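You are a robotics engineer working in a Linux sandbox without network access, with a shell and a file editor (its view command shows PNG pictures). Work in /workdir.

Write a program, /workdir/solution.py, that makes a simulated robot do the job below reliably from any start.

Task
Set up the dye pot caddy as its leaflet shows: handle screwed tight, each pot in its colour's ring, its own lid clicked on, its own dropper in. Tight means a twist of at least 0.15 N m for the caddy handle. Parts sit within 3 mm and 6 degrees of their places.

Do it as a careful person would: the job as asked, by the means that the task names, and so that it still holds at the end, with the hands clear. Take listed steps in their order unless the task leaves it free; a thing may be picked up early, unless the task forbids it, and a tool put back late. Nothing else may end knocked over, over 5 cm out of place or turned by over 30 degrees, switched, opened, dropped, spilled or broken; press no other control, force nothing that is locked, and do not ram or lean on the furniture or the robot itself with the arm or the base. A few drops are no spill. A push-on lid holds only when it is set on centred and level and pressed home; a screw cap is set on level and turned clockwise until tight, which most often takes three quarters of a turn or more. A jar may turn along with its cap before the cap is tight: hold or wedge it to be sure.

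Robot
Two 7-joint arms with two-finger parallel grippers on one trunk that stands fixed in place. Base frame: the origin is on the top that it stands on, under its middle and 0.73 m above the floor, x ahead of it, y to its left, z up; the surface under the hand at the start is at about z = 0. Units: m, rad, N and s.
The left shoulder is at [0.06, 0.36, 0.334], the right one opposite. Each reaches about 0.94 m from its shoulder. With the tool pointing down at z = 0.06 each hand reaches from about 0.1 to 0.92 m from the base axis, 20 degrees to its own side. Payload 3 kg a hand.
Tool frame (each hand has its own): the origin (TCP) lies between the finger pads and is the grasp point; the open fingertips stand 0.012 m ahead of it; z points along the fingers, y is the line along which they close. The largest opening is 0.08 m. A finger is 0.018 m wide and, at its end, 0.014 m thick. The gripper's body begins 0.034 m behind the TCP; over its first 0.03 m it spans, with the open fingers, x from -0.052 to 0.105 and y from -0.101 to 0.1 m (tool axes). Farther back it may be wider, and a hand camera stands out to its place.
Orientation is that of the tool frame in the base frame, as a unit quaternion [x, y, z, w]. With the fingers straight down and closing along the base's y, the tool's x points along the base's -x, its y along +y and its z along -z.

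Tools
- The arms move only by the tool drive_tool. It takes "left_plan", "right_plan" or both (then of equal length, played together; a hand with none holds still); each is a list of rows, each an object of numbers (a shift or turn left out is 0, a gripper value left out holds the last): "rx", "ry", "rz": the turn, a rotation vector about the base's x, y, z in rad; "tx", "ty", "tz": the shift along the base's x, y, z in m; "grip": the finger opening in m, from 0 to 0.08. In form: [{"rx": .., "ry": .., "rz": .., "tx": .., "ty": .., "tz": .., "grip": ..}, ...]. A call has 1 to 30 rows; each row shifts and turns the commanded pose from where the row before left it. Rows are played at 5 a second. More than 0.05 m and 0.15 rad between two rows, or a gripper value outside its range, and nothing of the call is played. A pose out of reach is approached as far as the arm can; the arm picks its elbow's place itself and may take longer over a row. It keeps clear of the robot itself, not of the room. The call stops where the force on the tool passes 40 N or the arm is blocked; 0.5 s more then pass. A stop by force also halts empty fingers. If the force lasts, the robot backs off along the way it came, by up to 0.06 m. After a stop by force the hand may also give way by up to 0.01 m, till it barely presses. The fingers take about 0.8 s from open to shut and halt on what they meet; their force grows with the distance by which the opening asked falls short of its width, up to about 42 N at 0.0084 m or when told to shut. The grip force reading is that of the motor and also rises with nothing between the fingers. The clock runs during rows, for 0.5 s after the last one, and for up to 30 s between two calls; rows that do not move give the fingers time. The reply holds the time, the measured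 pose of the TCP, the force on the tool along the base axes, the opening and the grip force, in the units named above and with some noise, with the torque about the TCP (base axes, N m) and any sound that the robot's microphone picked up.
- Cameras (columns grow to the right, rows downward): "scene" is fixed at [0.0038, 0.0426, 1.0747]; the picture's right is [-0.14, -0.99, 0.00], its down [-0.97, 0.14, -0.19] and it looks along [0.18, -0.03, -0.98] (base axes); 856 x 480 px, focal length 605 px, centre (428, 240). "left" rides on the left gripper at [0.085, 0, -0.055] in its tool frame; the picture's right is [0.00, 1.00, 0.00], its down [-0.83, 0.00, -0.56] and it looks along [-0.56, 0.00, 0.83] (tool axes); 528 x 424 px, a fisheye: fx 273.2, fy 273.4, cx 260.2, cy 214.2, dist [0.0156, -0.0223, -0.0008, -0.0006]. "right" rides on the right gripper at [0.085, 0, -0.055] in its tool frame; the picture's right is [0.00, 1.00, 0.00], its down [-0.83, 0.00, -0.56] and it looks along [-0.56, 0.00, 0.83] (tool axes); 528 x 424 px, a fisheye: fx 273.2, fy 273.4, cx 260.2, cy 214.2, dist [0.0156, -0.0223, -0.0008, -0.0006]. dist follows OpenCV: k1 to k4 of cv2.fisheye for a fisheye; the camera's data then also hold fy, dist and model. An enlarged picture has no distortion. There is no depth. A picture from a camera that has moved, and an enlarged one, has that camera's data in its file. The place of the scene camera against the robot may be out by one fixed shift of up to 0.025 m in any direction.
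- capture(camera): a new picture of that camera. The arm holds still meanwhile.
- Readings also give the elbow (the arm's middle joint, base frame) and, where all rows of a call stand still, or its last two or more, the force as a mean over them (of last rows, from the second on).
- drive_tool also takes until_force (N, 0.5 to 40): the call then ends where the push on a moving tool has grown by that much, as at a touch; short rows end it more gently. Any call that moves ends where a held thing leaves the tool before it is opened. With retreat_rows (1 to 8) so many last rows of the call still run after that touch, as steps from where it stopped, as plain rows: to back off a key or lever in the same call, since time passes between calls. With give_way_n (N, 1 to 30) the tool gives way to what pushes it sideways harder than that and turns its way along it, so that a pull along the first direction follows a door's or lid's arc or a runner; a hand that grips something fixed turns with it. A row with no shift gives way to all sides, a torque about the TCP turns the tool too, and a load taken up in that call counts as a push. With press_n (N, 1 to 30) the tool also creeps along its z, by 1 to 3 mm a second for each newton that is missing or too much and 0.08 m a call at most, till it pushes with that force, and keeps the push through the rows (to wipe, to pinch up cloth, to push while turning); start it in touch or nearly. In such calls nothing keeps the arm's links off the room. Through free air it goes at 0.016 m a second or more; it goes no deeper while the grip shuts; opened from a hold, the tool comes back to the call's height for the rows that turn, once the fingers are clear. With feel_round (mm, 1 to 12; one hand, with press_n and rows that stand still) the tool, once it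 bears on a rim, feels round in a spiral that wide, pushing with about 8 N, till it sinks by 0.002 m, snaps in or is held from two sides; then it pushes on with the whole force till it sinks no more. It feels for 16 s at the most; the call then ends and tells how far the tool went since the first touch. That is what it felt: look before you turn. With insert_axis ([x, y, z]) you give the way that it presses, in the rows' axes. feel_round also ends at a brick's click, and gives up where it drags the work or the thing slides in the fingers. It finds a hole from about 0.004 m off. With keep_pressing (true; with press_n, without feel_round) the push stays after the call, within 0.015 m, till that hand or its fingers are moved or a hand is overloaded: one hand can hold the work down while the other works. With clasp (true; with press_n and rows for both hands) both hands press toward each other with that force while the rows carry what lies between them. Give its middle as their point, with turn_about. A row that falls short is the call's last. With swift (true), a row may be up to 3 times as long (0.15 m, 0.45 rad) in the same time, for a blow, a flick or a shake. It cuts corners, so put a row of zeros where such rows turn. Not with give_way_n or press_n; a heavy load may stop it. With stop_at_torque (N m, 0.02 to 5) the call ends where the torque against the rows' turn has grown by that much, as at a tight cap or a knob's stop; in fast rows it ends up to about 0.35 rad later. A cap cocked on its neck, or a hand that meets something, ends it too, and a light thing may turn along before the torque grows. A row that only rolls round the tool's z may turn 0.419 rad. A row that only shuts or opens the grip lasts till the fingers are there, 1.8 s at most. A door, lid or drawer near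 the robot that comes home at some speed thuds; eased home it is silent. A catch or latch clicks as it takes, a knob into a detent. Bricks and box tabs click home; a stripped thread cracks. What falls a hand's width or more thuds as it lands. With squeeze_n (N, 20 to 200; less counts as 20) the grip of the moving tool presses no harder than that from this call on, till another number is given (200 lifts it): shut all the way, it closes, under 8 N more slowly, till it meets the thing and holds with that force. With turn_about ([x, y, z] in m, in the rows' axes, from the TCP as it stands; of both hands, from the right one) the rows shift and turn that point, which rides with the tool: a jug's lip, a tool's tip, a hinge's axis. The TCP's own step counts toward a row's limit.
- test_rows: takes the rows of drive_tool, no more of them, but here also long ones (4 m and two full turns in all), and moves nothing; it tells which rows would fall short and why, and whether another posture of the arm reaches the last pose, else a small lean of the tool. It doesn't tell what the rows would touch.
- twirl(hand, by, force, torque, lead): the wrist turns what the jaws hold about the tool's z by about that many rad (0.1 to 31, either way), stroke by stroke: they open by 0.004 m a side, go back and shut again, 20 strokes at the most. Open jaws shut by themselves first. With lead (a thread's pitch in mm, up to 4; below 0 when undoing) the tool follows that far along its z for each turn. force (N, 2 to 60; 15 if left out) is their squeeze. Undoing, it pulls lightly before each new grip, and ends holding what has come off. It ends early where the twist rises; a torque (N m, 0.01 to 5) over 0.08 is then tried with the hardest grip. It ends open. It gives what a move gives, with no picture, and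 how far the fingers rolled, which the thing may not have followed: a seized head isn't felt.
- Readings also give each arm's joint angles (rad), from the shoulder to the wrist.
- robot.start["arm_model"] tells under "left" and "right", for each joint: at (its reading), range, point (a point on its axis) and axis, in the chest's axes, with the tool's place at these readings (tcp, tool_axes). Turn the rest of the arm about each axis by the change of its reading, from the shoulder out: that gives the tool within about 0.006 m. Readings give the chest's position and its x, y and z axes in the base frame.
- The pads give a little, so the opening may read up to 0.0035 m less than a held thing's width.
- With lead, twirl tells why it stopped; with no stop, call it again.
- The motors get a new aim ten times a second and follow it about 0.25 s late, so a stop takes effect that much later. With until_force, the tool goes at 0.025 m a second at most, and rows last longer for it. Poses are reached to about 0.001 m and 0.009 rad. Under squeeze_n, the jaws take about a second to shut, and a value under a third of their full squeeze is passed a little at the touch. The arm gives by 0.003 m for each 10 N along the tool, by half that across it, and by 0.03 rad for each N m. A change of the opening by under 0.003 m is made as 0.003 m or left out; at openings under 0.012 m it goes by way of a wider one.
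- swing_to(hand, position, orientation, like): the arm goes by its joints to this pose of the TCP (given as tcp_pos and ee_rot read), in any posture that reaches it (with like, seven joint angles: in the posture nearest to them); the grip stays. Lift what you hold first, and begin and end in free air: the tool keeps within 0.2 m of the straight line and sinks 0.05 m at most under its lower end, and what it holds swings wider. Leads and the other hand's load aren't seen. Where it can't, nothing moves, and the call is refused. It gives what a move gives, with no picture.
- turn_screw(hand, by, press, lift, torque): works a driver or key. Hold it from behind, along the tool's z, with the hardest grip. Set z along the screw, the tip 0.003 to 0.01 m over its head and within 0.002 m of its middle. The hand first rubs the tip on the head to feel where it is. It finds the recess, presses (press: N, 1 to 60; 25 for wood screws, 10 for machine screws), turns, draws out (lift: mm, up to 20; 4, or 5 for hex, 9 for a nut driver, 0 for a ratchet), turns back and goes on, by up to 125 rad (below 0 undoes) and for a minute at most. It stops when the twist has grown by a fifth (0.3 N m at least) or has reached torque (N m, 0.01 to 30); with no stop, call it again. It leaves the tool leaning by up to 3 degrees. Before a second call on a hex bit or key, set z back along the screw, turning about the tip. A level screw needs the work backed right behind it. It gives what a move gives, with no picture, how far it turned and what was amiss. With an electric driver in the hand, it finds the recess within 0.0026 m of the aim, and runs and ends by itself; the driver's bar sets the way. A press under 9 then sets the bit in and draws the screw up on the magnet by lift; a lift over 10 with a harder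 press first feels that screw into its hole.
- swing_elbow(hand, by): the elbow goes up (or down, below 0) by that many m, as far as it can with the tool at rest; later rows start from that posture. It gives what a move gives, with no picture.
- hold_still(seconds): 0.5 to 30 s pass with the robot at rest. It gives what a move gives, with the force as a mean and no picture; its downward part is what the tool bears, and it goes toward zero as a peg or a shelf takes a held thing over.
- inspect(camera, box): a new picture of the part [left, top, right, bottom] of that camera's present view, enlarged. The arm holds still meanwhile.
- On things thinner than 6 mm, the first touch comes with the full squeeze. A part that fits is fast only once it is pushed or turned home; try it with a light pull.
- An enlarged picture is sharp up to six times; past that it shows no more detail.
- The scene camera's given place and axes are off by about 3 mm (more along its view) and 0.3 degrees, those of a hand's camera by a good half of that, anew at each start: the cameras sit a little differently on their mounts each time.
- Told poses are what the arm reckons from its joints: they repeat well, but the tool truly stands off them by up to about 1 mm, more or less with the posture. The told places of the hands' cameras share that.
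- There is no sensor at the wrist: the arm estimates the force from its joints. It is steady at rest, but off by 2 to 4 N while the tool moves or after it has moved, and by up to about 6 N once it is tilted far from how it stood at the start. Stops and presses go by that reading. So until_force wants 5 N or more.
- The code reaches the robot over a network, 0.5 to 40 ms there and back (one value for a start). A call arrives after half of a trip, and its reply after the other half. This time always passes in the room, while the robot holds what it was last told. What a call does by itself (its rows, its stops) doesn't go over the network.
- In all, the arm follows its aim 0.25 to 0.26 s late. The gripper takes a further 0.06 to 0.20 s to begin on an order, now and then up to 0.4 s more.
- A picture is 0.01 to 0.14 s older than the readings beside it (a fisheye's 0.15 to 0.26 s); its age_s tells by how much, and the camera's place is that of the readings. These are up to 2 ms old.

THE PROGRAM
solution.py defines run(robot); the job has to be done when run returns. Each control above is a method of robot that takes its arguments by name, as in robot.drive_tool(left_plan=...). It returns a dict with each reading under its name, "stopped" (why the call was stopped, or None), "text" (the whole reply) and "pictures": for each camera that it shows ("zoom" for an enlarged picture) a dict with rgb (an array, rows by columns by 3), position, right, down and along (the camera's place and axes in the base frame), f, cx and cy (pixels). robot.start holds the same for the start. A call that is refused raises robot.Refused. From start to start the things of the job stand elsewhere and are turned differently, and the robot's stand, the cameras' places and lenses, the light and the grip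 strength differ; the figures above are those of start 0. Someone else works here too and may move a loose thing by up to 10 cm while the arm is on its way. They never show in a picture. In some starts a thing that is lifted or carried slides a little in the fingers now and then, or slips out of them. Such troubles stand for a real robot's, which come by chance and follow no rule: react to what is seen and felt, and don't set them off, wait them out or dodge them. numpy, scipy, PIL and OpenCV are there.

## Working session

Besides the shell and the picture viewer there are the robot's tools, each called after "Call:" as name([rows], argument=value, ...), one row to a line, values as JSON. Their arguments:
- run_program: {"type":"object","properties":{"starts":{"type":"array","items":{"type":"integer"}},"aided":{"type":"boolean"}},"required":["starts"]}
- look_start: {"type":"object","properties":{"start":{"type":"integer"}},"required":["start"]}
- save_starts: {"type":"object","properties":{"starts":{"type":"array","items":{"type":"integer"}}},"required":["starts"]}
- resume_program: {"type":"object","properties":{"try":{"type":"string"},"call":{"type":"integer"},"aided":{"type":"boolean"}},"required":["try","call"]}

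Start 0 reads:
time: 0.0
left_tcp_pos: [0.5728, 0.299, 0.2493]
left_ee_rot: [0.0, 1.0, 0.0, 0.001]
left_force: [0.0, 0.0, 0.0]
left_wrist_torque: [0.0, 0.0, 0.0]
left_finger_gap: 0.08
left_grasp_force: 0.1
left_joint angles: [0.084, 0.012, 0.035, 2.285, 0.0, 0.845, 0.119]
left_elbow: [0.1459, 0.35, 0.649]
right_tcp_pos: [0.4909, -0.2057, 0.2706]
right_ee_rot: [0.0, 1.0, 0.0, 0.0]
right_force: [0.0, 0.0, 0.0]
right_wrist_torque: [0.0, 0.0, 0.0]
right_finger_gap: 0.08
right_grasp_force: 0.1
right_joint angles: [-0.197, -0.22, 0.536, 2.452, 0.143, 0.885, 0.236]
right_elbow: [0.0691, -0.3191, 0.658]
chest position: [0.0, -0.0001, 0.334]
chest axes: [[1.0, 0.0, 0.0], [0.0, 1.0, 0.0], [0.0, 0.0, 1.0]]
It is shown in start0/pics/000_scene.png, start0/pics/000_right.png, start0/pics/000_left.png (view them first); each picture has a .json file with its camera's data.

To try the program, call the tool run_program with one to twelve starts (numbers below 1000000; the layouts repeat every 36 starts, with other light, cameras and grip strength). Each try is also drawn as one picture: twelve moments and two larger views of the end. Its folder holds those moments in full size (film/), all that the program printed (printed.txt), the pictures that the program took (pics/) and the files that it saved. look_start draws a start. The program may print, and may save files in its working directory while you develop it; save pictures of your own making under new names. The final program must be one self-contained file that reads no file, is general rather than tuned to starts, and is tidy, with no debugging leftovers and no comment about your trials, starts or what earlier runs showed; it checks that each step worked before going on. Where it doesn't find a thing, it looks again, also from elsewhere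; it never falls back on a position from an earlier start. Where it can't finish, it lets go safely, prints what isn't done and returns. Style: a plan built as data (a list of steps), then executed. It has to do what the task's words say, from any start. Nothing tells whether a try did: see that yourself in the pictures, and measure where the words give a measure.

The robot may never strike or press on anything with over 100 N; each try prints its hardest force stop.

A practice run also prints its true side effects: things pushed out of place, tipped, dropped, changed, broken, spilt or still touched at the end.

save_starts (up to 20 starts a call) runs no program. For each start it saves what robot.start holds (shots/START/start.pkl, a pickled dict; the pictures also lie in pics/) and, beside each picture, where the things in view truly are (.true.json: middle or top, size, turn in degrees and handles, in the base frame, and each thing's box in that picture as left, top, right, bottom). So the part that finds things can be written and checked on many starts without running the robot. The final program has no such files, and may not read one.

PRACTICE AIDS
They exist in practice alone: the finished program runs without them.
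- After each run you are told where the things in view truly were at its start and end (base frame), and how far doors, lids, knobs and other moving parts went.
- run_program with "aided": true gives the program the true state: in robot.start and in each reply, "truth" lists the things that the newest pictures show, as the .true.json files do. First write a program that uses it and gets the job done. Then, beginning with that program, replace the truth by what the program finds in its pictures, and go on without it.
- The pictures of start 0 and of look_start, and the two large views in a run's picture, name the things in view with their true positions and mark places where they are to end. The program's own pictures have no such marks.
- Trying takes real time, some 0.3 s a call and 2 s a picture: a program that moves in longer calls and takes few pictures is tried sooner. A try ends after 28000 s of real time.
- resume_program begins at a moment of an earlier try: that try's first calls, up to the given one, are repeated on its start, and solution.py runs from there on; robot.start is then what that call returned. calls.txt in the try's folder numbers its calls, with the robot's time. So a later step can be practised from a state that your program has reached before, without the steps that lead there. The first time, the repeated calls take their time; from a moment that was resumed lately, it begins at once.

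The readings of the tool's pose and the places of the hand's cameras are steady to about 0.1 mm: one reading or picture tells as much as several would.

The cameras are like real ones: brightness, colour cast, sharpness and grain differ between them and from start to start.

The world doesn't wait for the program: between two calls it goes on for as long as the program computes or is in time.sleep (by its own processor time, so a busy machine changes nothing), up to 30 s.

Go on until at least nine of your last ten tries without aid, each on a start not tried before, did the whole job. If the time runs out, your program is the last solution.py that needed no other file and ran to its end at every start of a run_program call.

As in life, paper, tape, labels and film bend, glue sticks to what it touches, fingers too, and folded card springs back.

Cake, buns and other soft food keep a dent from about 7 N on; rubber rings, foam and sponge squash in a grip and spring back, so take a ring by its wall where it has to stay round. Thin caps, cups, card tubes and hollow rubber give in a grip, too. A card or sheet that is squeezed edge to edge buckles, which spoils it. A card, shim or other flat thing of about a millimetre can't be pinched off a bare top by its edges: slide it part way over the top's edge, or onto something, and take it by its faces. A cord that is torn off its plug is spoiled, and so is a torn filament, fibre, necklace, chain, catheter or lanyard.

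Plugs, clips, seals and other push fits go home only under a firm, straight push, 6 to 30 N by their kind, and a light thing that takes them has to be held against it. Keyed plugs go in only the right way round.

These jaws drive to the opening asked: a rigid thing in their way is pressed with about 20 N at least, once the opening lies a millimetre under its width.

```bash
cd /workdir; ls -laR . | head -50; cat start0/pics/*.json; nproc; free -g; python3 -c "import cv2, numpy, scipy; print(cv2.__version__, numpy.__version__, scipy.__version__)"; python3 --version
```

```text
.:
total 16
drwxr-xr-x  4 agent agent 4096 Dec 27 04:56 .
drwxr-xr-x 22 root  root  4096 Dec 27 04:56 ..
drwxr-xr-x  2 agent agent 4096 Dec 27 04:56 pics
drwxr-xr-x  3 agent agent 4096 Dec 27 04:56 start0

./pics:
total 8
drwxr-xr-x 2 agent agent 4096 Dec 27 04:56 .
drwxr-xr-x 4 agent agent 4096 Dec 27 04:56 ..

./start0:
total 12
drwxr-xr-x 3 agent agent 4096 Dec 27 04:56 .
drwxr-xr-x 4 agent agent 4096 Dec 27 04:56 ..
drwxr-xr-x 2 agent agent 4096 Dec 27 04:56 pics

./start0/pics:
total 1232
drwxr-xr-x 2 agent agent   4096 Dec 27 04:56 .
drwxr-xr-x 3 agent agent   4096 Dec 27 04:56 ..
-rw-r--r-- 1 agent agent    273 Jan  1  1970 000_left.json
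-rw-r--r-- 1 agent agent 292599 Jan  1  1970 000_left.png
-rw-r--r-- 1 agent agent    274 Jan  1  1970 000_right.json
-rw-r--r-- 1 agent agent 328129 Jan  1  1970 000_right.png
-rw-r--r-- 1 agent agent    199 Jan  1  1970 000_scene.json
-rw-r--r-- 1 agent agent 613232 Jan  1  1970 000_scene.png
{"position": [0.4881, 0.2989, 0.3045], "right": [-0.001, 1.0, -0.0008], "down": [0.8255, 0.0013, 0.5644], "along": [0.5644, -0.0001, -0.8255], "f": 273.2, "cx": 260.2, "cy": 214.2, "fy": 273.4, "dist": [0.0156, -0.0223, -0.0008, -0.0006], "model": "fisheye", "age_s": 0.23}{"position": [0.4062, -0.2051, 0.3256], "right": [-0.0005, 1.0, -0.001], "down": [0.8262, 0.001, 0.5634], "along": [0.5634, -0.0005, -0.8262], "f": 273.2, "cx": 260.2, "cy": 214.2, "fy": 273.4, "dist": [0.0156, -0.0223, -0.0008, -0.0006], "model": "fisheye", "age_s": 0.211}{"position": [0.0038, 0.0426, 1.0747], "right": [-0.1386, -0.9904, 0.0], "down": [-0.9729, 0.1361, -0.1867], "along": [0.1849, -0.0259, -0.9824], "f": 604.6, "cx": 428.0, "cy": 240.0, "age_s": 0.091}2
               total        used        free      shared  buff/cache   available
Mem:               3           0           3           0           0           3
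Swap:              0           0           0
4.12.0 2.3.5 1.16.1
Python 3.13.15
```

View /workdir/start0/pics/000_scene.png

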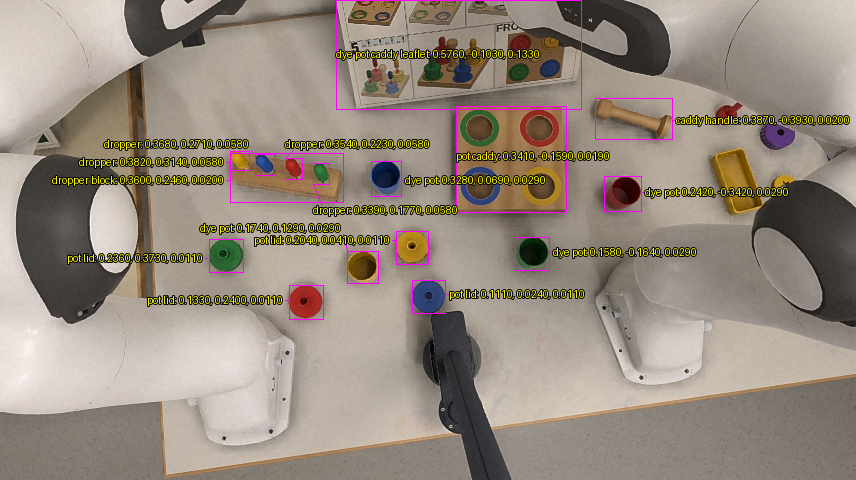

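View /workdir/start0/pics/000_right.png

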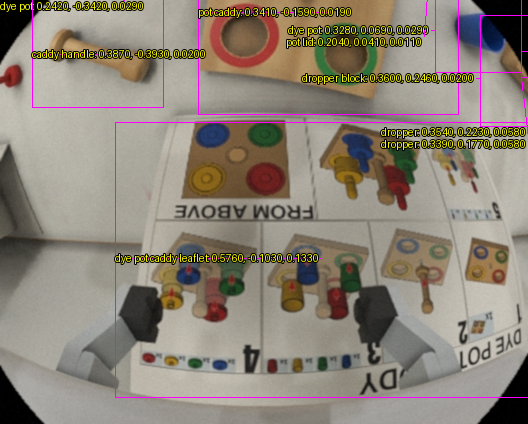

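View /workdir/start0/pics/000_left.png

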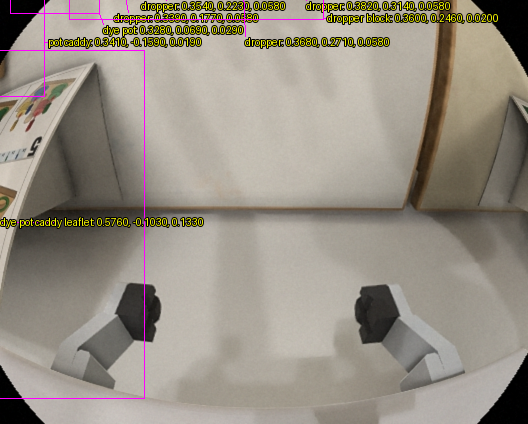

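Call:
save_starts(starts=[0,1,2,3,4,5,6,7,8,9,10,11,12,13,14,15,16,17,18,19])

```text
shots/0: start.pkl, pics/000_scene.true.json, pics/000_right.true.json, pics/000_left.true.json
shots/1: start.pkl, pics/000_scene.true.json, pics/000_right.true.json, pics/000_left.true.json
shots/2: start.pkl, pics/000_scene.true.json, pics/000_right.true.json, pics/000_left.true.json
shots/3: start.pkl, pics/000_scene.true.json, pics/000_right.true.json, pics/000_left.true.json
shots/4: start.pkl, pics/000_scene.true.json, pics/000_right.true.json, pics/000_left.true.json
shots/5: start.pkl, pics/000_scene.true.json, pics/000_right.true.json, pics/000_left.true.json
shots/6: start.pkl, pics/000_scene.true.json, pics/000_right.true.json, pics/000_left.true.json
shots/7: start.pkl, pics/000_scene.true.json, pics/000_right.true.json, pics/000_left.true.json
shots/8: start.pkl, pics/000_scene.true.json, pics/000_right.true.json, pics/000_left.true.json
shots/9: start.pkl, pics/000_scene.true.json, pics/000_right.true.json, pics/000_left.true.json
shots/10: start.pkl, pics/000_scene.true.json, pics/000_right.true.json, pics/000_left.true.json
shots/11: start.pkl, pics/000_scene.true.json, pics/000_right.true.json, pics/000_left.true.json
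shots/12: start.pkl, pics/000_scene.true.json, pics/000_right.true.json, pics/000_left.true.json
shots/13: start.pkl, pics/000_scene.true.json, pics/000_right.true.json, pics/000_left.true.json
shots/14: start.pkl, pics/000_scene.true.json, pics/000_right.true.json, pics/000_left.true.json
shots/15: start.pkl, pics/000_scene.true.json, pics/000_right.true.json, pics/000_left.true.json
shots/16: start.pkl, pics/000_scene.true.json, pics/000_right.true.json, pics/000_left.true.json
shots/17: start.pkl, pics/000_scene.true.json, pics/000_right.true.json, pics/000_left.true.json
shots/18: start.pkl, pics/000_scene.true.json, pics/000_right.true.json, pics/000_left.true.json
shots/19: start.pkl, pics/000_scene.true.json, pics/000_right.true.json, pics/000_left.true.json
```

Call:
look_start(start=1)

```text
time: 0.0
left_tcp_pos: [0.4951, 0.4387, 0.2603]
left_ee_rot: [0.0, 1.0, 0.0, 0.0]
left_force: [0.0, 0.0, 0.0]
left_wrist_torque: [0.0, 0.0, 0.0]
left_finger_gap: 0.0801
left_grasp_force: 0.1
left_joint angles: [-0.199, -0.218, 0.019, 2.513, 0.005, 0.845, -0.183]
left_elbow: [0.0721, 0.3609, 0.66]
right_tcp_pos: [0.6014, -0.1131, 0.2529]
right_ee_rot: [0.0, 1.0, 0.0, 0.0]
right_force: [0.0, 0.0, 0.0]
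right_wrist_torque: [0.0, 0.0, 0.0]
right_finger_gap: 0.0801
right_grasp_force: 0.1
right_joint angles: [0.37, 0.223, 0.061, 1.991, -0.016, 0.929, 0.44]
right_elbow: [0.198, -0.3009, 0.624]
chest position: [-0.0001, -0.0, 0.334]
chest axes: [[1.0, 0.0, 0.0], [0.0, 1.0, 0.0], [0.0, 0.0, 1.0]]
pictures: runs/002_start1/pics/000_scene.png, runs/002_start1/pics/000_right.png, runs/002_start1/pics/000_left.png
```

Call:
save_starts(starts=[20,21,22,23,24,25])

```text
shots/20: start.pkl, pics/000_scene.true.json, pics/000_right.true.json, pics/000_left.true.json
shots/21: start.pkl, pics/000_scene.true.json, pics/000_right.true.json, pics/000_left.true.json
shots/22: start.pkl, pics/000_scene.true.json, pics/000_right.true.json, pics/000_left.true.json
shots/23: start.pkl, pics/000_scene.true.json, pics/000_right.true.json, pics/000_left.true.json
shots/24: start.pkl, pics/000_scene.true.json, pics/000_right.true.json, pics/000_left.true.json
shots/25: start.pkl, pics/000_scene.true.json, pics/000_right.true.json, pics/000_left.true.json
```

```bash
cd /workdir; ls -R shots/0; cat shots/0/pics/000_scene.true.json; echo; python3 -c "
import pickle
d=pickle.load(open('shots/0/start.pkl','rb'))
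for k,v in d.items():
    if k=='pictures':
        for c,p in v.items():
            print(c,{a:(b if a!='rgb' else b.shape) for a,b in p.items()})
    else: print(k,':',v)
"
```

```text
shots/0:
pics
start.pkl

shots/0/pics:
000_left.json
000_left.png
000_left.true.json
000_right.json
000_right.png
000_right.true.json
000_scene.json
000_scene.png
000_scene.true.json
{"time_s": 0.0, "things": [{"name": "pot caddy", "centre": [0.341, -0.159, 0.019], "size": [0.196, 0.196, 0.038], "yaw": 172.0, "tilt": 0, "foot_top_z": [0.0, 0.038], "box": [456, 106, 566, 212]}, {"name": "dye pot", "centre": [0.242, -0.342, 0.029], "size": [0.052, 0.051, 0.058], "yaw": 66.0, "tilt": 0, "foot_top_z": [0.0, 0.058], "box": [604, 176, 641, 211]}, {"name": "dropper", "centre": [0.354, 0.223, 0.058], "size": [0.021, 0.021, 0.106], "yaw": -108.0, "tilt": 2, "foot_top_z": [0.005, 0.112], "box": [285, 158, 302, 179]}, {"name": "dye pot", "centre": [0.174, 0.129, 0.029], "size": [0.052, 0.051, 0.058], "yaw": -117.0, "tilt": 0, "foot_top_z": [0.0, 0.058], "box": [347, 251, 378, 283]}, {"name": "dropper", "centre": [0.382, 0.314, 0.058], "size": [0.021, 0.021, 0.106], "yaw": -108.0, "tilt": 2, "foot_top_z": [0.005, 0.112], "box": [230, 151, 249, 170]}, {"name": "dye pot", "centre": [0.158, -0.164, 0.029], "size": [0.052, 0.051, 0.058], "yaw": 115.0, "tilt": 0, "foot_top_z": [0.0, 0.058], "box": [515, 237, 549, 270]}, {"name": "dropper", "centre": [0.339, 0.177, 0.058], "size": [0.021, 0.021, 0.106], "yaw": -108.0, "tilt": 2, "foot_top_z": [0.005, 0.112], "box": [313, 163, 329, 184]}, {"name": "dye pot", "centre": [0.328, 0.069, 0.029], "size": [0.052, 0.051, 0.058], "yaw": -75.0, "tilt": 0, "foot_top_z": [0.0, 0.058], "box": [371, 161, 401, 196]}, {"name": "dropper", "centre": [0.368, 0.271, 0.058],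 "size": [0.021, 0.021, 0.106], "yaw": -108.0, "tilt": 2, "foot_top_z": [0.005, 0.112], "box": [255, 154, 275, 175]}, {"name": "caddy handle", "centre": [0.387, -0.393, 0.02], "size": [0.044, 0.044, 0.134], "yaw": 63.0, "tilt": 92, "foot_top_z": [-0.005, 0.044], "box": [595, 98, 672, 139]}, {"name": "pot lid", "centre": [0.133, 0.24, 0.011], "size": [0.058, 0.058, 0.022], "yaw": -135.0, "tilt": 0, "foot_top_z": [0.0, 0.022], "box": [289, 285, 323, 319]}, {"name": "pot lid", "centre": [0.204, 0.041, 0.011], "size": [0.058, 0.058, 0.022], "yaw": -83.0, "tilt": 0, "foot_top_z": [0.0, 0.022], "box": [396, 231, 428, 264]}, {"name": "pot lid", "centre": [0.236, 0.373, 0.011], "size": [0.058, 0.058, 0.022], "yaw": -150.0, "tilt": 0, "foot_top_z": [0.0, 0.022], "box": [209, 239, 243, 272]}, {"name": "pot lid", "centre": [0.111, 0.024, 0.011], "size": [0.058, 0.058, 0.022], "yaw": 32.0, "tilt": 0, "foot_top_z": [0.0, 0.022], "box": [412, 280, 445, 313]}, {"name": "dye pot caddy leaflet", "centre": [0.576, -0.103, 0.133], "size": [0.42, 0.193, 0.265], "yaw": -90.0, "tilt": 0, "foot_top_z": [0.0, 0.265], "box": [336, 0, 581, 109]}, {"name": "dropper block", "centre": [0.36, 0.246, 0.02], "size": [0.19, 0.05, 0.04], "yaw": -108.0, "tilt": 0, "foot_top_z": [0.0, 0.04], "box": [230, 153, 343, 202]}]}
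stopped : None
text : time: 0.0
left_tcp_pos: [0.5728, 0.299, 0.2493]
left_ee_rot: [0.0, 1.0, 0.0, 0.001]
left_force: [0.0, 0.0, 0.0]
left_wrist_torque: [0.0, 0.0, 0.0]
left_finger_gap: 0.08
left_grasp_force: 0.1
left_joint angles: [0.084, 0.012, 0.035, 2.285, 0.0, 0.845, 0.119]
left_elbow: [0.1459, 0.35, 0.649]
right_tcp_pos: [0.4909, -0.2057, 0.2706]
right_ee_rot: [0.0, 1.0, 0.0, 0.0]
right_force: [0.0, 0.0, 0.0]
right_wrist_torque: [0.0, 0.0, 0.0]
right_finger_gap: 0.08
right_grasp_force: 0.1
right_joint angles: [-0.197, -0.22, 0.536, 2.452, 0.143, 0.885, 0.236]
right_elbow: [0.0691, -0.3191, 0.658]
chest position: [0.0, -0.0001, 0.334]
chest axes: [[1.0, 0.0, 0.0], [0.0, 1.0, 0.0], [0.0, 0.0, 1.0]]
time : 0.0
left_tcp_pos : [0.5728, 0.299, 0.2493]
left_ee_rot : [0.0, 1.0, 0.0, 0.001]
left_force : [0.0, 0.0, 0.0]
left_wrist_torque : [0.0, 0.0, 0.0]
left_finger_gap : 0.08
left_grasp_force : 0.1
left_joint angles : [0.084, 0.012, 0.035, 2.285, 0.0, 0.845, 0.119]
left_elbow : [0.1459, 0.35, 0.649]
right_tcp_pos : [0.4909, -0.2057, 0.2706]
right_ee_rot : [0.0, 1.0, 0.0, 0.0]
right_force : [0.0, 0.0, 0.0]
right_wrist_torque : [0.0, 0.0, 0.0]
right_finger_gap : 0.08
right_grasp_force : 0.1
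right_joint angles : [-0.197, -0.22, 0.536, 2.452, 0.143, 0.885, 0.236]
right_elbow : [0.0691, -0.3191, 0.658]
chest position : [0.0, -0.0001, 0.334]
chest axes : [[1.0, 0.0, 0.0], [0.0, 1.0, 0.0], [0.0, 0.0, 1.0]]
scene {'position': array([0.0038, 0.0426, 1.0747]), 'right': array([-0.1386, -0.9904,  0.    ]), 'down': array([-0.9729,  0.1361, -0.1867]), 'along': array([ 0.1849, -0.0259, -0.9824]), 'f': 604.6, 'cx': 428.0, 'cy': 240.0, 'age_s': 0.091, 'rgb': (480, 856, 3)}
right {'position': array([ 0.4062, -0.2051,  0.3256]), 'right': array([-5.e-04,  1.e+00, -1.e-03]), 'down': array([0.8262, 0.001 , 0.5634]), 'along': array([ 5.634e-01, -5.000e-04, -8.262e-01]), 'f': 273.2, 'cx': 260.2, 'cy': 214.2, 'fy': 273.4, 'dist': array([ 0.0156, -0.0223, -0.0008, -0.0006]), 'model': 'fisheye', 'age_s': 0.211, 'rgb': (424, 528, 3)}
left {'position': array([0.4881, 0.2989, 0.3045]), 'right': array([-1.e-03,  1.e+00, -8.e-04]), 'down': array([0.8255, 0.0013, 0.5644]), 'along': array([ 5.644e-01, -1.000e-04, -8.255e-01]), 'f': 273.2, 'cx': 260.2, 'cy': 214.2, 'fy': 273.4, 'dist': array([ 0.0156, -0.0223, -0.0008, -0.0006]), 'model': 'fisheye', 'age_s': 0.23, 'rgb': (424, 528, 3)}
arm_model : {'left': {'at': [0.08343, 0.01152, 0.03456, 2.28394, -0.00017, 0.84509, 0.11868], 'range': [[-2.86234, 2.86234], [-1.72788, 1.72788], [-2.86234, 2.86234], [0.10472, 3.03687], [-2.86234, 2.86234], [-0.57596, 3.12414], [-3.64774, 2.07694]], 'point': [[0.06, 0.36, 0.0], [0.06, 0.36, 0.0], [0.0636, 0.3597, 0.316], [0.1455, 0.35, 0.3151], [0.4853, 0.3096, 0.1223], [0.4853, 0.3096, 0.1223], [0.5728, 0.2992, 0.0154]], 'axis': [[0.0, 0.0, -1.0], [0.0834, 0.9965, 0.0], [-0.0114, 0.001, -0.9999], [0.1178, 0.993, -0.0004], [-0.7435, 0.0884, 0.6629], [0.1179, 0.993, -0.0002], [-0.001, 0.0003, 1.0]], 'slides':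 [False, False, False, False, False, False, False], 'tcp': [0.5729, 0.2992, -0.0846], 'tool_axes': [[-1.0, -0.0005, -0.001], [-0.0005, 1.0, -0.0003], [0.001, -0.0003, -1.0]]}, 'right': {'at': [-0.19809, -0.21921, 0.53529, 2.45184, 0.14347, 0.88418, 0.23527], 'range': [[-2.86234, 2.86234], [-1.72788, 1.72788], [-2.86234, 2.86234], [0.10472, 3.03687], [-2.86234, 2.86234], [-0.57596, 3.12414], [-3.64774, 2.07694]], 'point': [[0.06, -0.36, 0.0], [0.06, -0.36, 0.0], [-0.0073, -0.3465, 0.3085], [0.0688, -0.3189, 0.3239], [0.4052, -0.2261, 0.1436], [0.4052, -0.2261, 0.1436], [0.4908, -0.2057, 0.0366]], 'axis': [[0.0, 0.0, 1.0], [0.1968, 0.9805, 0.0], [-0.2131, 0.0428, 0.9761], [-0.3189, 0.9413, -0.1109], [0.7521, 0.1801, -0.6339], [-0.2331, 0.9724, -0.0003], [0.0, -0.0003, -1.0]], 'slides': [False, False, False, False, False, False, False], 'tcp': [0.4908, -0.2057, -0.0634], 'tool_axes': [[-1.0, 0.0, 0.0], [0.0, 1.0, -0.0003], [0.0, -0.0003, -1.0]]}}
```

View /workdir/runs/002_start1/pics/000_scene.png

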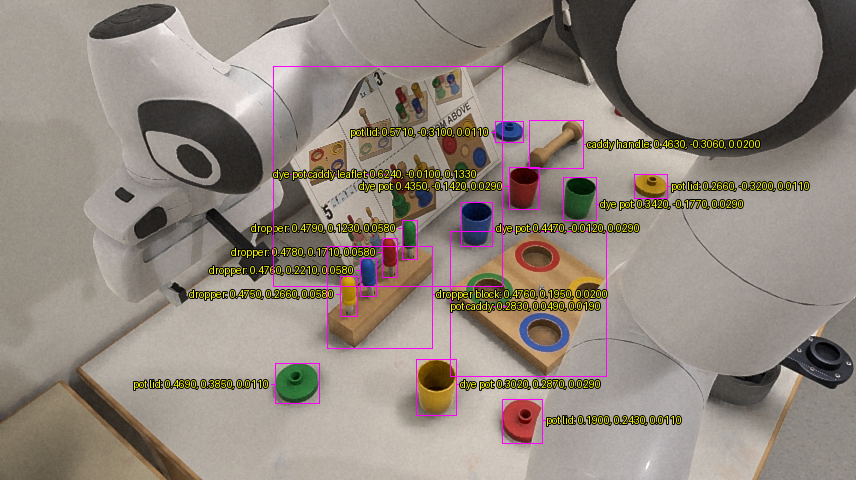

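Call:
save_starts(starts=[26,27,28,29,30,31,32,33,34,35])

```text
shots/26: start.pkl, pics/000_scene.true.json, pics/000_right.true.json, pics/000_left.true.json
shots/27: start.pkl, pics/000_scene.true.json, pics/000_right.true.json, pics/000_left.true.json
shots/28: start.pkl, pics/000_scene.true.json, pics/000_right.true.json, pics/000_left.true.json
shots/29: start.pkl, pics/000_scene.true.json, pics/000_right.true.json, pics/000_left.true.json
shots/30: start.pkl, pics/000_scene.true.json, pics/000_right.true.json, pics/000_left.true.json
shots/31: start.pkl, pics/000_scene.true.json, pics/000_right.true.json, pics/000_left.true.json
shots/32: start.pkl, pics/000_scene.true.json, pics/000_right.true.json, pics/000_left.true.json
shots/33: start.pkl, pics/000_scene.true.json, pics/000_right.true.json, pics/000_left.true.json
shots/34: start.pkl, pics/000_scene.true.json, pics/000_right.true.json, pics/000_left.true.json
shots/35: start.pkl, pics/000_scene.true.json, pics/000_right.true.json, pics/000_left.true.json
```

```bash
cd /workdir; mkdir -p dev view; cat > dev/montage.py <<'E'
import cv2, numpy as np, sys
def montage(files,out,cols=3,scale=0.75,labels=None):
    ims=[]
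    for i,f in enumerate(files):
        im=cv2.imread(f) if isinstance(f,str) else f.copy()
        im=cv2.resize(im,None,fx=scale,fy=scale,interpolation=cv2.INTER_AREA if scale<1 else cv2.INTER_CUBIC)
        if labels: cv2.putText(im,str(labels[i]),(5,20),0,0.7,(255,0,255),2)
        ims.append(im)
    h=max(i.shape[0] for i in ims); w=max(i.shape[1] for i in ims)
    rows=(len(ims)+cols-1)//cols
    M=np.zeros((rows*h,cols*w,3),np.uint8)
    for i,im in enumerate(ims):
        r,c=divmod(i,cols); M[r*h:r*h+im.shape[0],c*w:c*w+im.shape[1]]=im
    cv2.imwrite(out,M)
if __name__=='__main__':
    for k in range(3):
        s=list(range(k*12,k*12+12))
        montage([f'shots/{i}/pics/000_scene.png' for i in s],f'view/m{k}.png',labels=s)
E
python3 dev/montage.py
python3 - <<'E'
import pickle,json
import numpy as np
for s in range(36):
    d=pickle.load(open(f'/workdir/shots/{s}/start.pkl','rb'))
    p=d['pictures']['scene']
    print(s,p['position'],p['along'],p['f'],d['left_tcp_pos'],d['right_tcp_pos'],d['arm_model']['left']['point'][0],d['chest position'], d['pictures']['left']['f'])
E
```

```text
0 [0.0038 0.0426 1.0747] [ 0.1849 -0.0259 -0.9824] 604.6 [0.5728, 0.299, 0.2493] [0.4909, -0.2057, 0.2706] [0.06, 0.36, 0.0] [0.0, -0.0001, 0.334] 273.2
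1 [0.001  0.6792 0.7692] [ 0.4462 -0.5726 -0.6878] 659.4 [0.4951, 0.4387, 0.2603] [0.6014, -0.1131, 0.2529] [0.06, 0.36, 0.0] [-0.0001, -0.0, 0.334] 273.2
2 [0.1374 0.5772 0.745 ] [ 0.3127 -0.6172 -0.722 ] 511.5 [0.5061, 0.2577, 0.2568] [0.6401, -0.1628, 0.329] [0.06, 0.36, 0.0] [-0.0001, -0.0001, 0.334] 273.2
3 [-0.9338  2.289   0.8964] [ 0.4687 -0.84   -0.2732] 659.4 [0.6426, 0.2646, 0.3292] [0.6942, -0.3599, 0.2408] [0.06, 0.36, 0.0] [-0.0, 0.0001, 0.334] 273.2
4 [-0.0306 -0.8429  0.6993] [ 0.3229  0.7221 -0.6119] 538.5 [0.6244, 0.2736, 0.2872] [0.6085, -0.2712, 0.3356] [0.06, 0.36, 0.0] [-0.0001, 0.0001, 0.334] 273.2
5 [-0.0136 -0.0987  1.0615] [ 0.2934  0.1074 -0.95  ] 431.0 [0.5738, 0.3781, 0.288] [0.581, -0.0798, 0.2549] [0.06, 0.36, 0.0] [-0.0002, 0.0001, 0.3338] 273.2
6 [1.00e-03 2.33e-02 1.05e+00] [ 0.3736 -0.0349 -0.9269] 555.6 [0.6004, 0.2181, 0.2943] [0.6095, -0.3203, 0.3268] [0.06, 0.36, 0.0] [-0.0, -0.0001, 0.3341] 273.2
7 [0.0271 0.1131 1.0329] [ 0.2889 -0.1028 -0.9518] 655.6 [0.5338, 0.4122, 0.2989] [0.5722, 0.0095, 0.3193] [0.06, 0.36, 0.0] [0.0, 0.0001, 0.3339] 273.2
8 [-0.0935 -0.3882  0.8595] [ 0.3559  0.5864 -0.7277] 621.5 [0.5456, 0.3726, 0.3114] [0.6407, -0.1058, 0.2525] [0.06, 0.36, 0.0] [0.0, -0.0001, 0.3342] 273.2
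9 [0.0748 0.8538 0.6467] [ 0.2013 -0.7597 -0.6183] 569.2 [0.4393, 0.4903, 0.3398] [0.5551, 0.071, 0.342] [0.06, 0.36, 0.0] [0.0001, 0.0, 0.3341] 273.2
10 [-0.2668 -0.3905  0.6498] [ 0.5574  0.5585 -0.6143] 501.1 [0.4056, 0.5363, 0.2621] [0.5538, 0.0817, 0.2928] [0.06, 0.36, 0.0] [-0.0001, -0.0, 0.334] 273.2
11 [-0.0896 -0.0112  0.8684] [ 0.4175 -0.0663 -0.9062] 328.3 [0.6242, 0.1296, 0.2663] [0.553, -0.2881, 0.2824] [0.06, 0.36, 0.0] [0.0001, -0.0001, 0.3342] 273.2
12 [-0.031   0.0118  1.0586] [ 0.2294  0.0458 -0.9723] 452.4 [0.5072, 0.4406, 0.2494] [0.6654, -0.0923, 0.2774] [0.06, 0.36, 0.0] [0.0, 0.0001, 0.334] 273.2
13 [0.0582 0.7589 0.6641] [ 0.3658 -0.7191 -0.5908] 585.7 [0.4561, 0.4029, 0.3206] [0.6061, -0.0299, 0.2946] [0.06, 0.36, 0.0] [0.0, -0.0, 0.3339] 273.2
14 [0.0302 0.0295 0.9683] [ 0.3203  0.0839 -0.9436] 548.5 [0.5178, 0.428, 0.2649] [0.6244, -0.023, 0.2573] [0.06, 0.36, 0.0] [-0.0, 0.0001, 0.3341] 273.2
15 [0.0201 0.7874 0.6985] [ 0.4185 -0.6111 -0.6719] 509.3 [0.463, 0.4872, 0.3309] [0.6302, 0.0794, 0.2801] [0.06, 0.36, 0.0] [-0.0001, 0.0, 0.334] 273.2
16 [ 0.1487 -0.8742  0.6597] [ 0.2695  0.7806 -0.564 ] 646.7 [0.5462, 0.1229, 0.2667] [0.5427, -0.4048, 0.327] [0.06, 0.36, 0.0] [0.0001, -0.0, 0.3341] 273.2
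17 [0.0895 0.7991 0.6707] [ 0.3604 -0.7053 -0.6105] 567.3 [0.538, 0.4028, 0.2433] [0.5258, -0.0476, 0.3244] [0.06, 0.36, 0.0] [-0.0002, -0.0, 0.3341] 273.2
18 [0.055  0.0423 1.0252] [ 0.243  -0.0484 -0.9688] 632.4 [0.5314, 0.3896, 0.3123] [0.6023, -0.1045, 0.2616] [0.06, 0.36, 0.0] [-0.0002, 0.0, 0.3339] 273.2
19 [ 0.0856 -0.8021  0.7648] [ 0.3063  0.6686 -0.6776] 507.4 [0.6205, 0.2419, 0.3016] [0.5441, -0.3539, 0.3116] [0.06, 0.36, 0.0] [0.0, -0.0001, 0.334] 273.2
20 [0.0247 0.0084 1.0191] [ 0.3199  0.029  -0.947 ] 659.4 [0.478, 0.319, 0.2917] [0.5786, -0.1309, 0.2609] [0.06, 0.36, 0.0] [0.0001, 0.0001, 0.334] 273.2
21 [-0.2641 -0.3694  0.7602] [ 0.4833  0.5428 -0.6869] 499.7 [0.3463, 0.4351, 0.2921] [0.5889, 0.0932, 0.3055] [0.06, 0.36, 0.0] [0.0001, -0.0, 0.3339] 273.2
22 [-0.0587  0.1276  1.3368] [ 0.2563 -0.1258 -0.9584] 659.4 [0.6404, 0.2588, 0.2561] [0.5135, -0.1436, 0.348] [0.06, 0.36, 0.0] [-0.0, -0.0, 0.334] 273.2
23 [0.0598 0.0783 1.0359] [ 0.279  -0.0553 -0.9587] 659.4 [0.4366, 0.3509, 0.3229] [0.5563, -0.0636, 0.3215] [0.06, 0.36, 0.0] [-0.0001, 0.0001, 0.3341] 273.2
24 [-0.0566  0.1092  1.0196] [ 0.376  -0.0245 -0.9263] 517.5 [0.4577, 0.34, 0.3436] [0.5557, -0.0687, 0.3512] [0.06, 0.36, 0.0] [-0.0001, 0.0001, 0.3341] 273.2
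25 [-0.3234 -1.202   1.1884] [ 0.4327  0.6257 -0.6491] 659.4 [0.4939, 0.2155, 0.3235] [0.4785, -0.2411, 0.3254] [0.06, 0.36, 0.0] [-0.0001, -0.0001, 0.3342] 273.2
26 [-0.1215 -0.0675  1.0308] [ 0.3671  0.0809 -0.9267] 434.9 [0.5027, 0.4458, 0.2996] [0.4844, -0.0252, 0.291] [0.06, 0.36, 0.0] [-0.0003, -0.0002, 0.3342] 273.2
27 [0.1221 0.6329 0.6981] [ 0.2651 -0.7011 -0.6619] 592.9 [0.498, 0.2556, 0.2502] [0.5745, -0.197, 0.2583] [0.06, 0.36, 0.0] [0.0001, -0.0, 0.3342] 273.2
28 [ 0.0884 -0.8456  0.3607] [ 0.4041  0.8644 -0.2991] 627.2 [0.5126, 0.1836, 0.3389] [0.6348, -0.2773, 0.2774] [0.06, 0.36, 0.0] [0.0, 0.0001, 0.3339] 273.2
29 [-0.0454  0.009   1.0124] [ 0.3391  0.066  -0.9384] 524.5 [0.5307, 0.4118, 0.2683] [0.596, 0.0045, 0.2943] [0.06, 0.36, 0.0] [-0.0, -0.0, 0.3339] 273.2
30 [ 0.0639 -0.0571  1.0021] [ 0.2916  0.1669 -0.9419] 468.0 [0.4305, 0.4968, 0.3527] [0.6085, -0.0038, 0.2926] [0.06, 0.36, 0.0] [0.0, 0.0, 0.334] 273.2
31 [ 0.1051 -0.7632  0.6215] [ 0.3593  0.7493 -0.5562] 506.5 [0.5403, 0.4278, 0.3382] [0.5981, -0.1041, 0.2595] [0.06, 0.36, 0.0] [0.0, -0.0001, 0.3341] 273.2
32 [-0.0536 -0.0309  1.0324] [ 0.3501  0.1236 -0.9285] 507.6 [0.4523, 0.5012, 0.3295] [0.5575, 0.0512, 0.322] [0.06, 0.36, 0.0] [-0.0002, 0.0, 0.3342] 273.2
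33 [-0.0332 -0.017   1.0466] [ 0.2766  0.0793 -0.9577] 466.1 [0.3666, 0.3942, 0.256] [0.5767, 0.0105, 0.3217] [0.06, 0.36, 0.0] [0.0001, 0.0002, 0.3339] 273.2
34 [ 0.0974 -0.8631  0.6657] [ 0.202   0.7823 -0.5892] 575.3 [0.5465, 0.1816, 0.3065] [0.5978, -0.3011, 0.3495] [0.06, 0.36, 0.0] [0.0, 0.0, 0.334] 273.2
35 [0.1026 0.7159 0.696 ] [ 0.2293 -0.7144 -0.6611] 569.7 [0.431, 0.3529, 0.3404] [0.5789, -0.0717, 0.3182] [0.06, 0.36, 0.0] [0.0, -0.0001, 0.3341] 273.2
```

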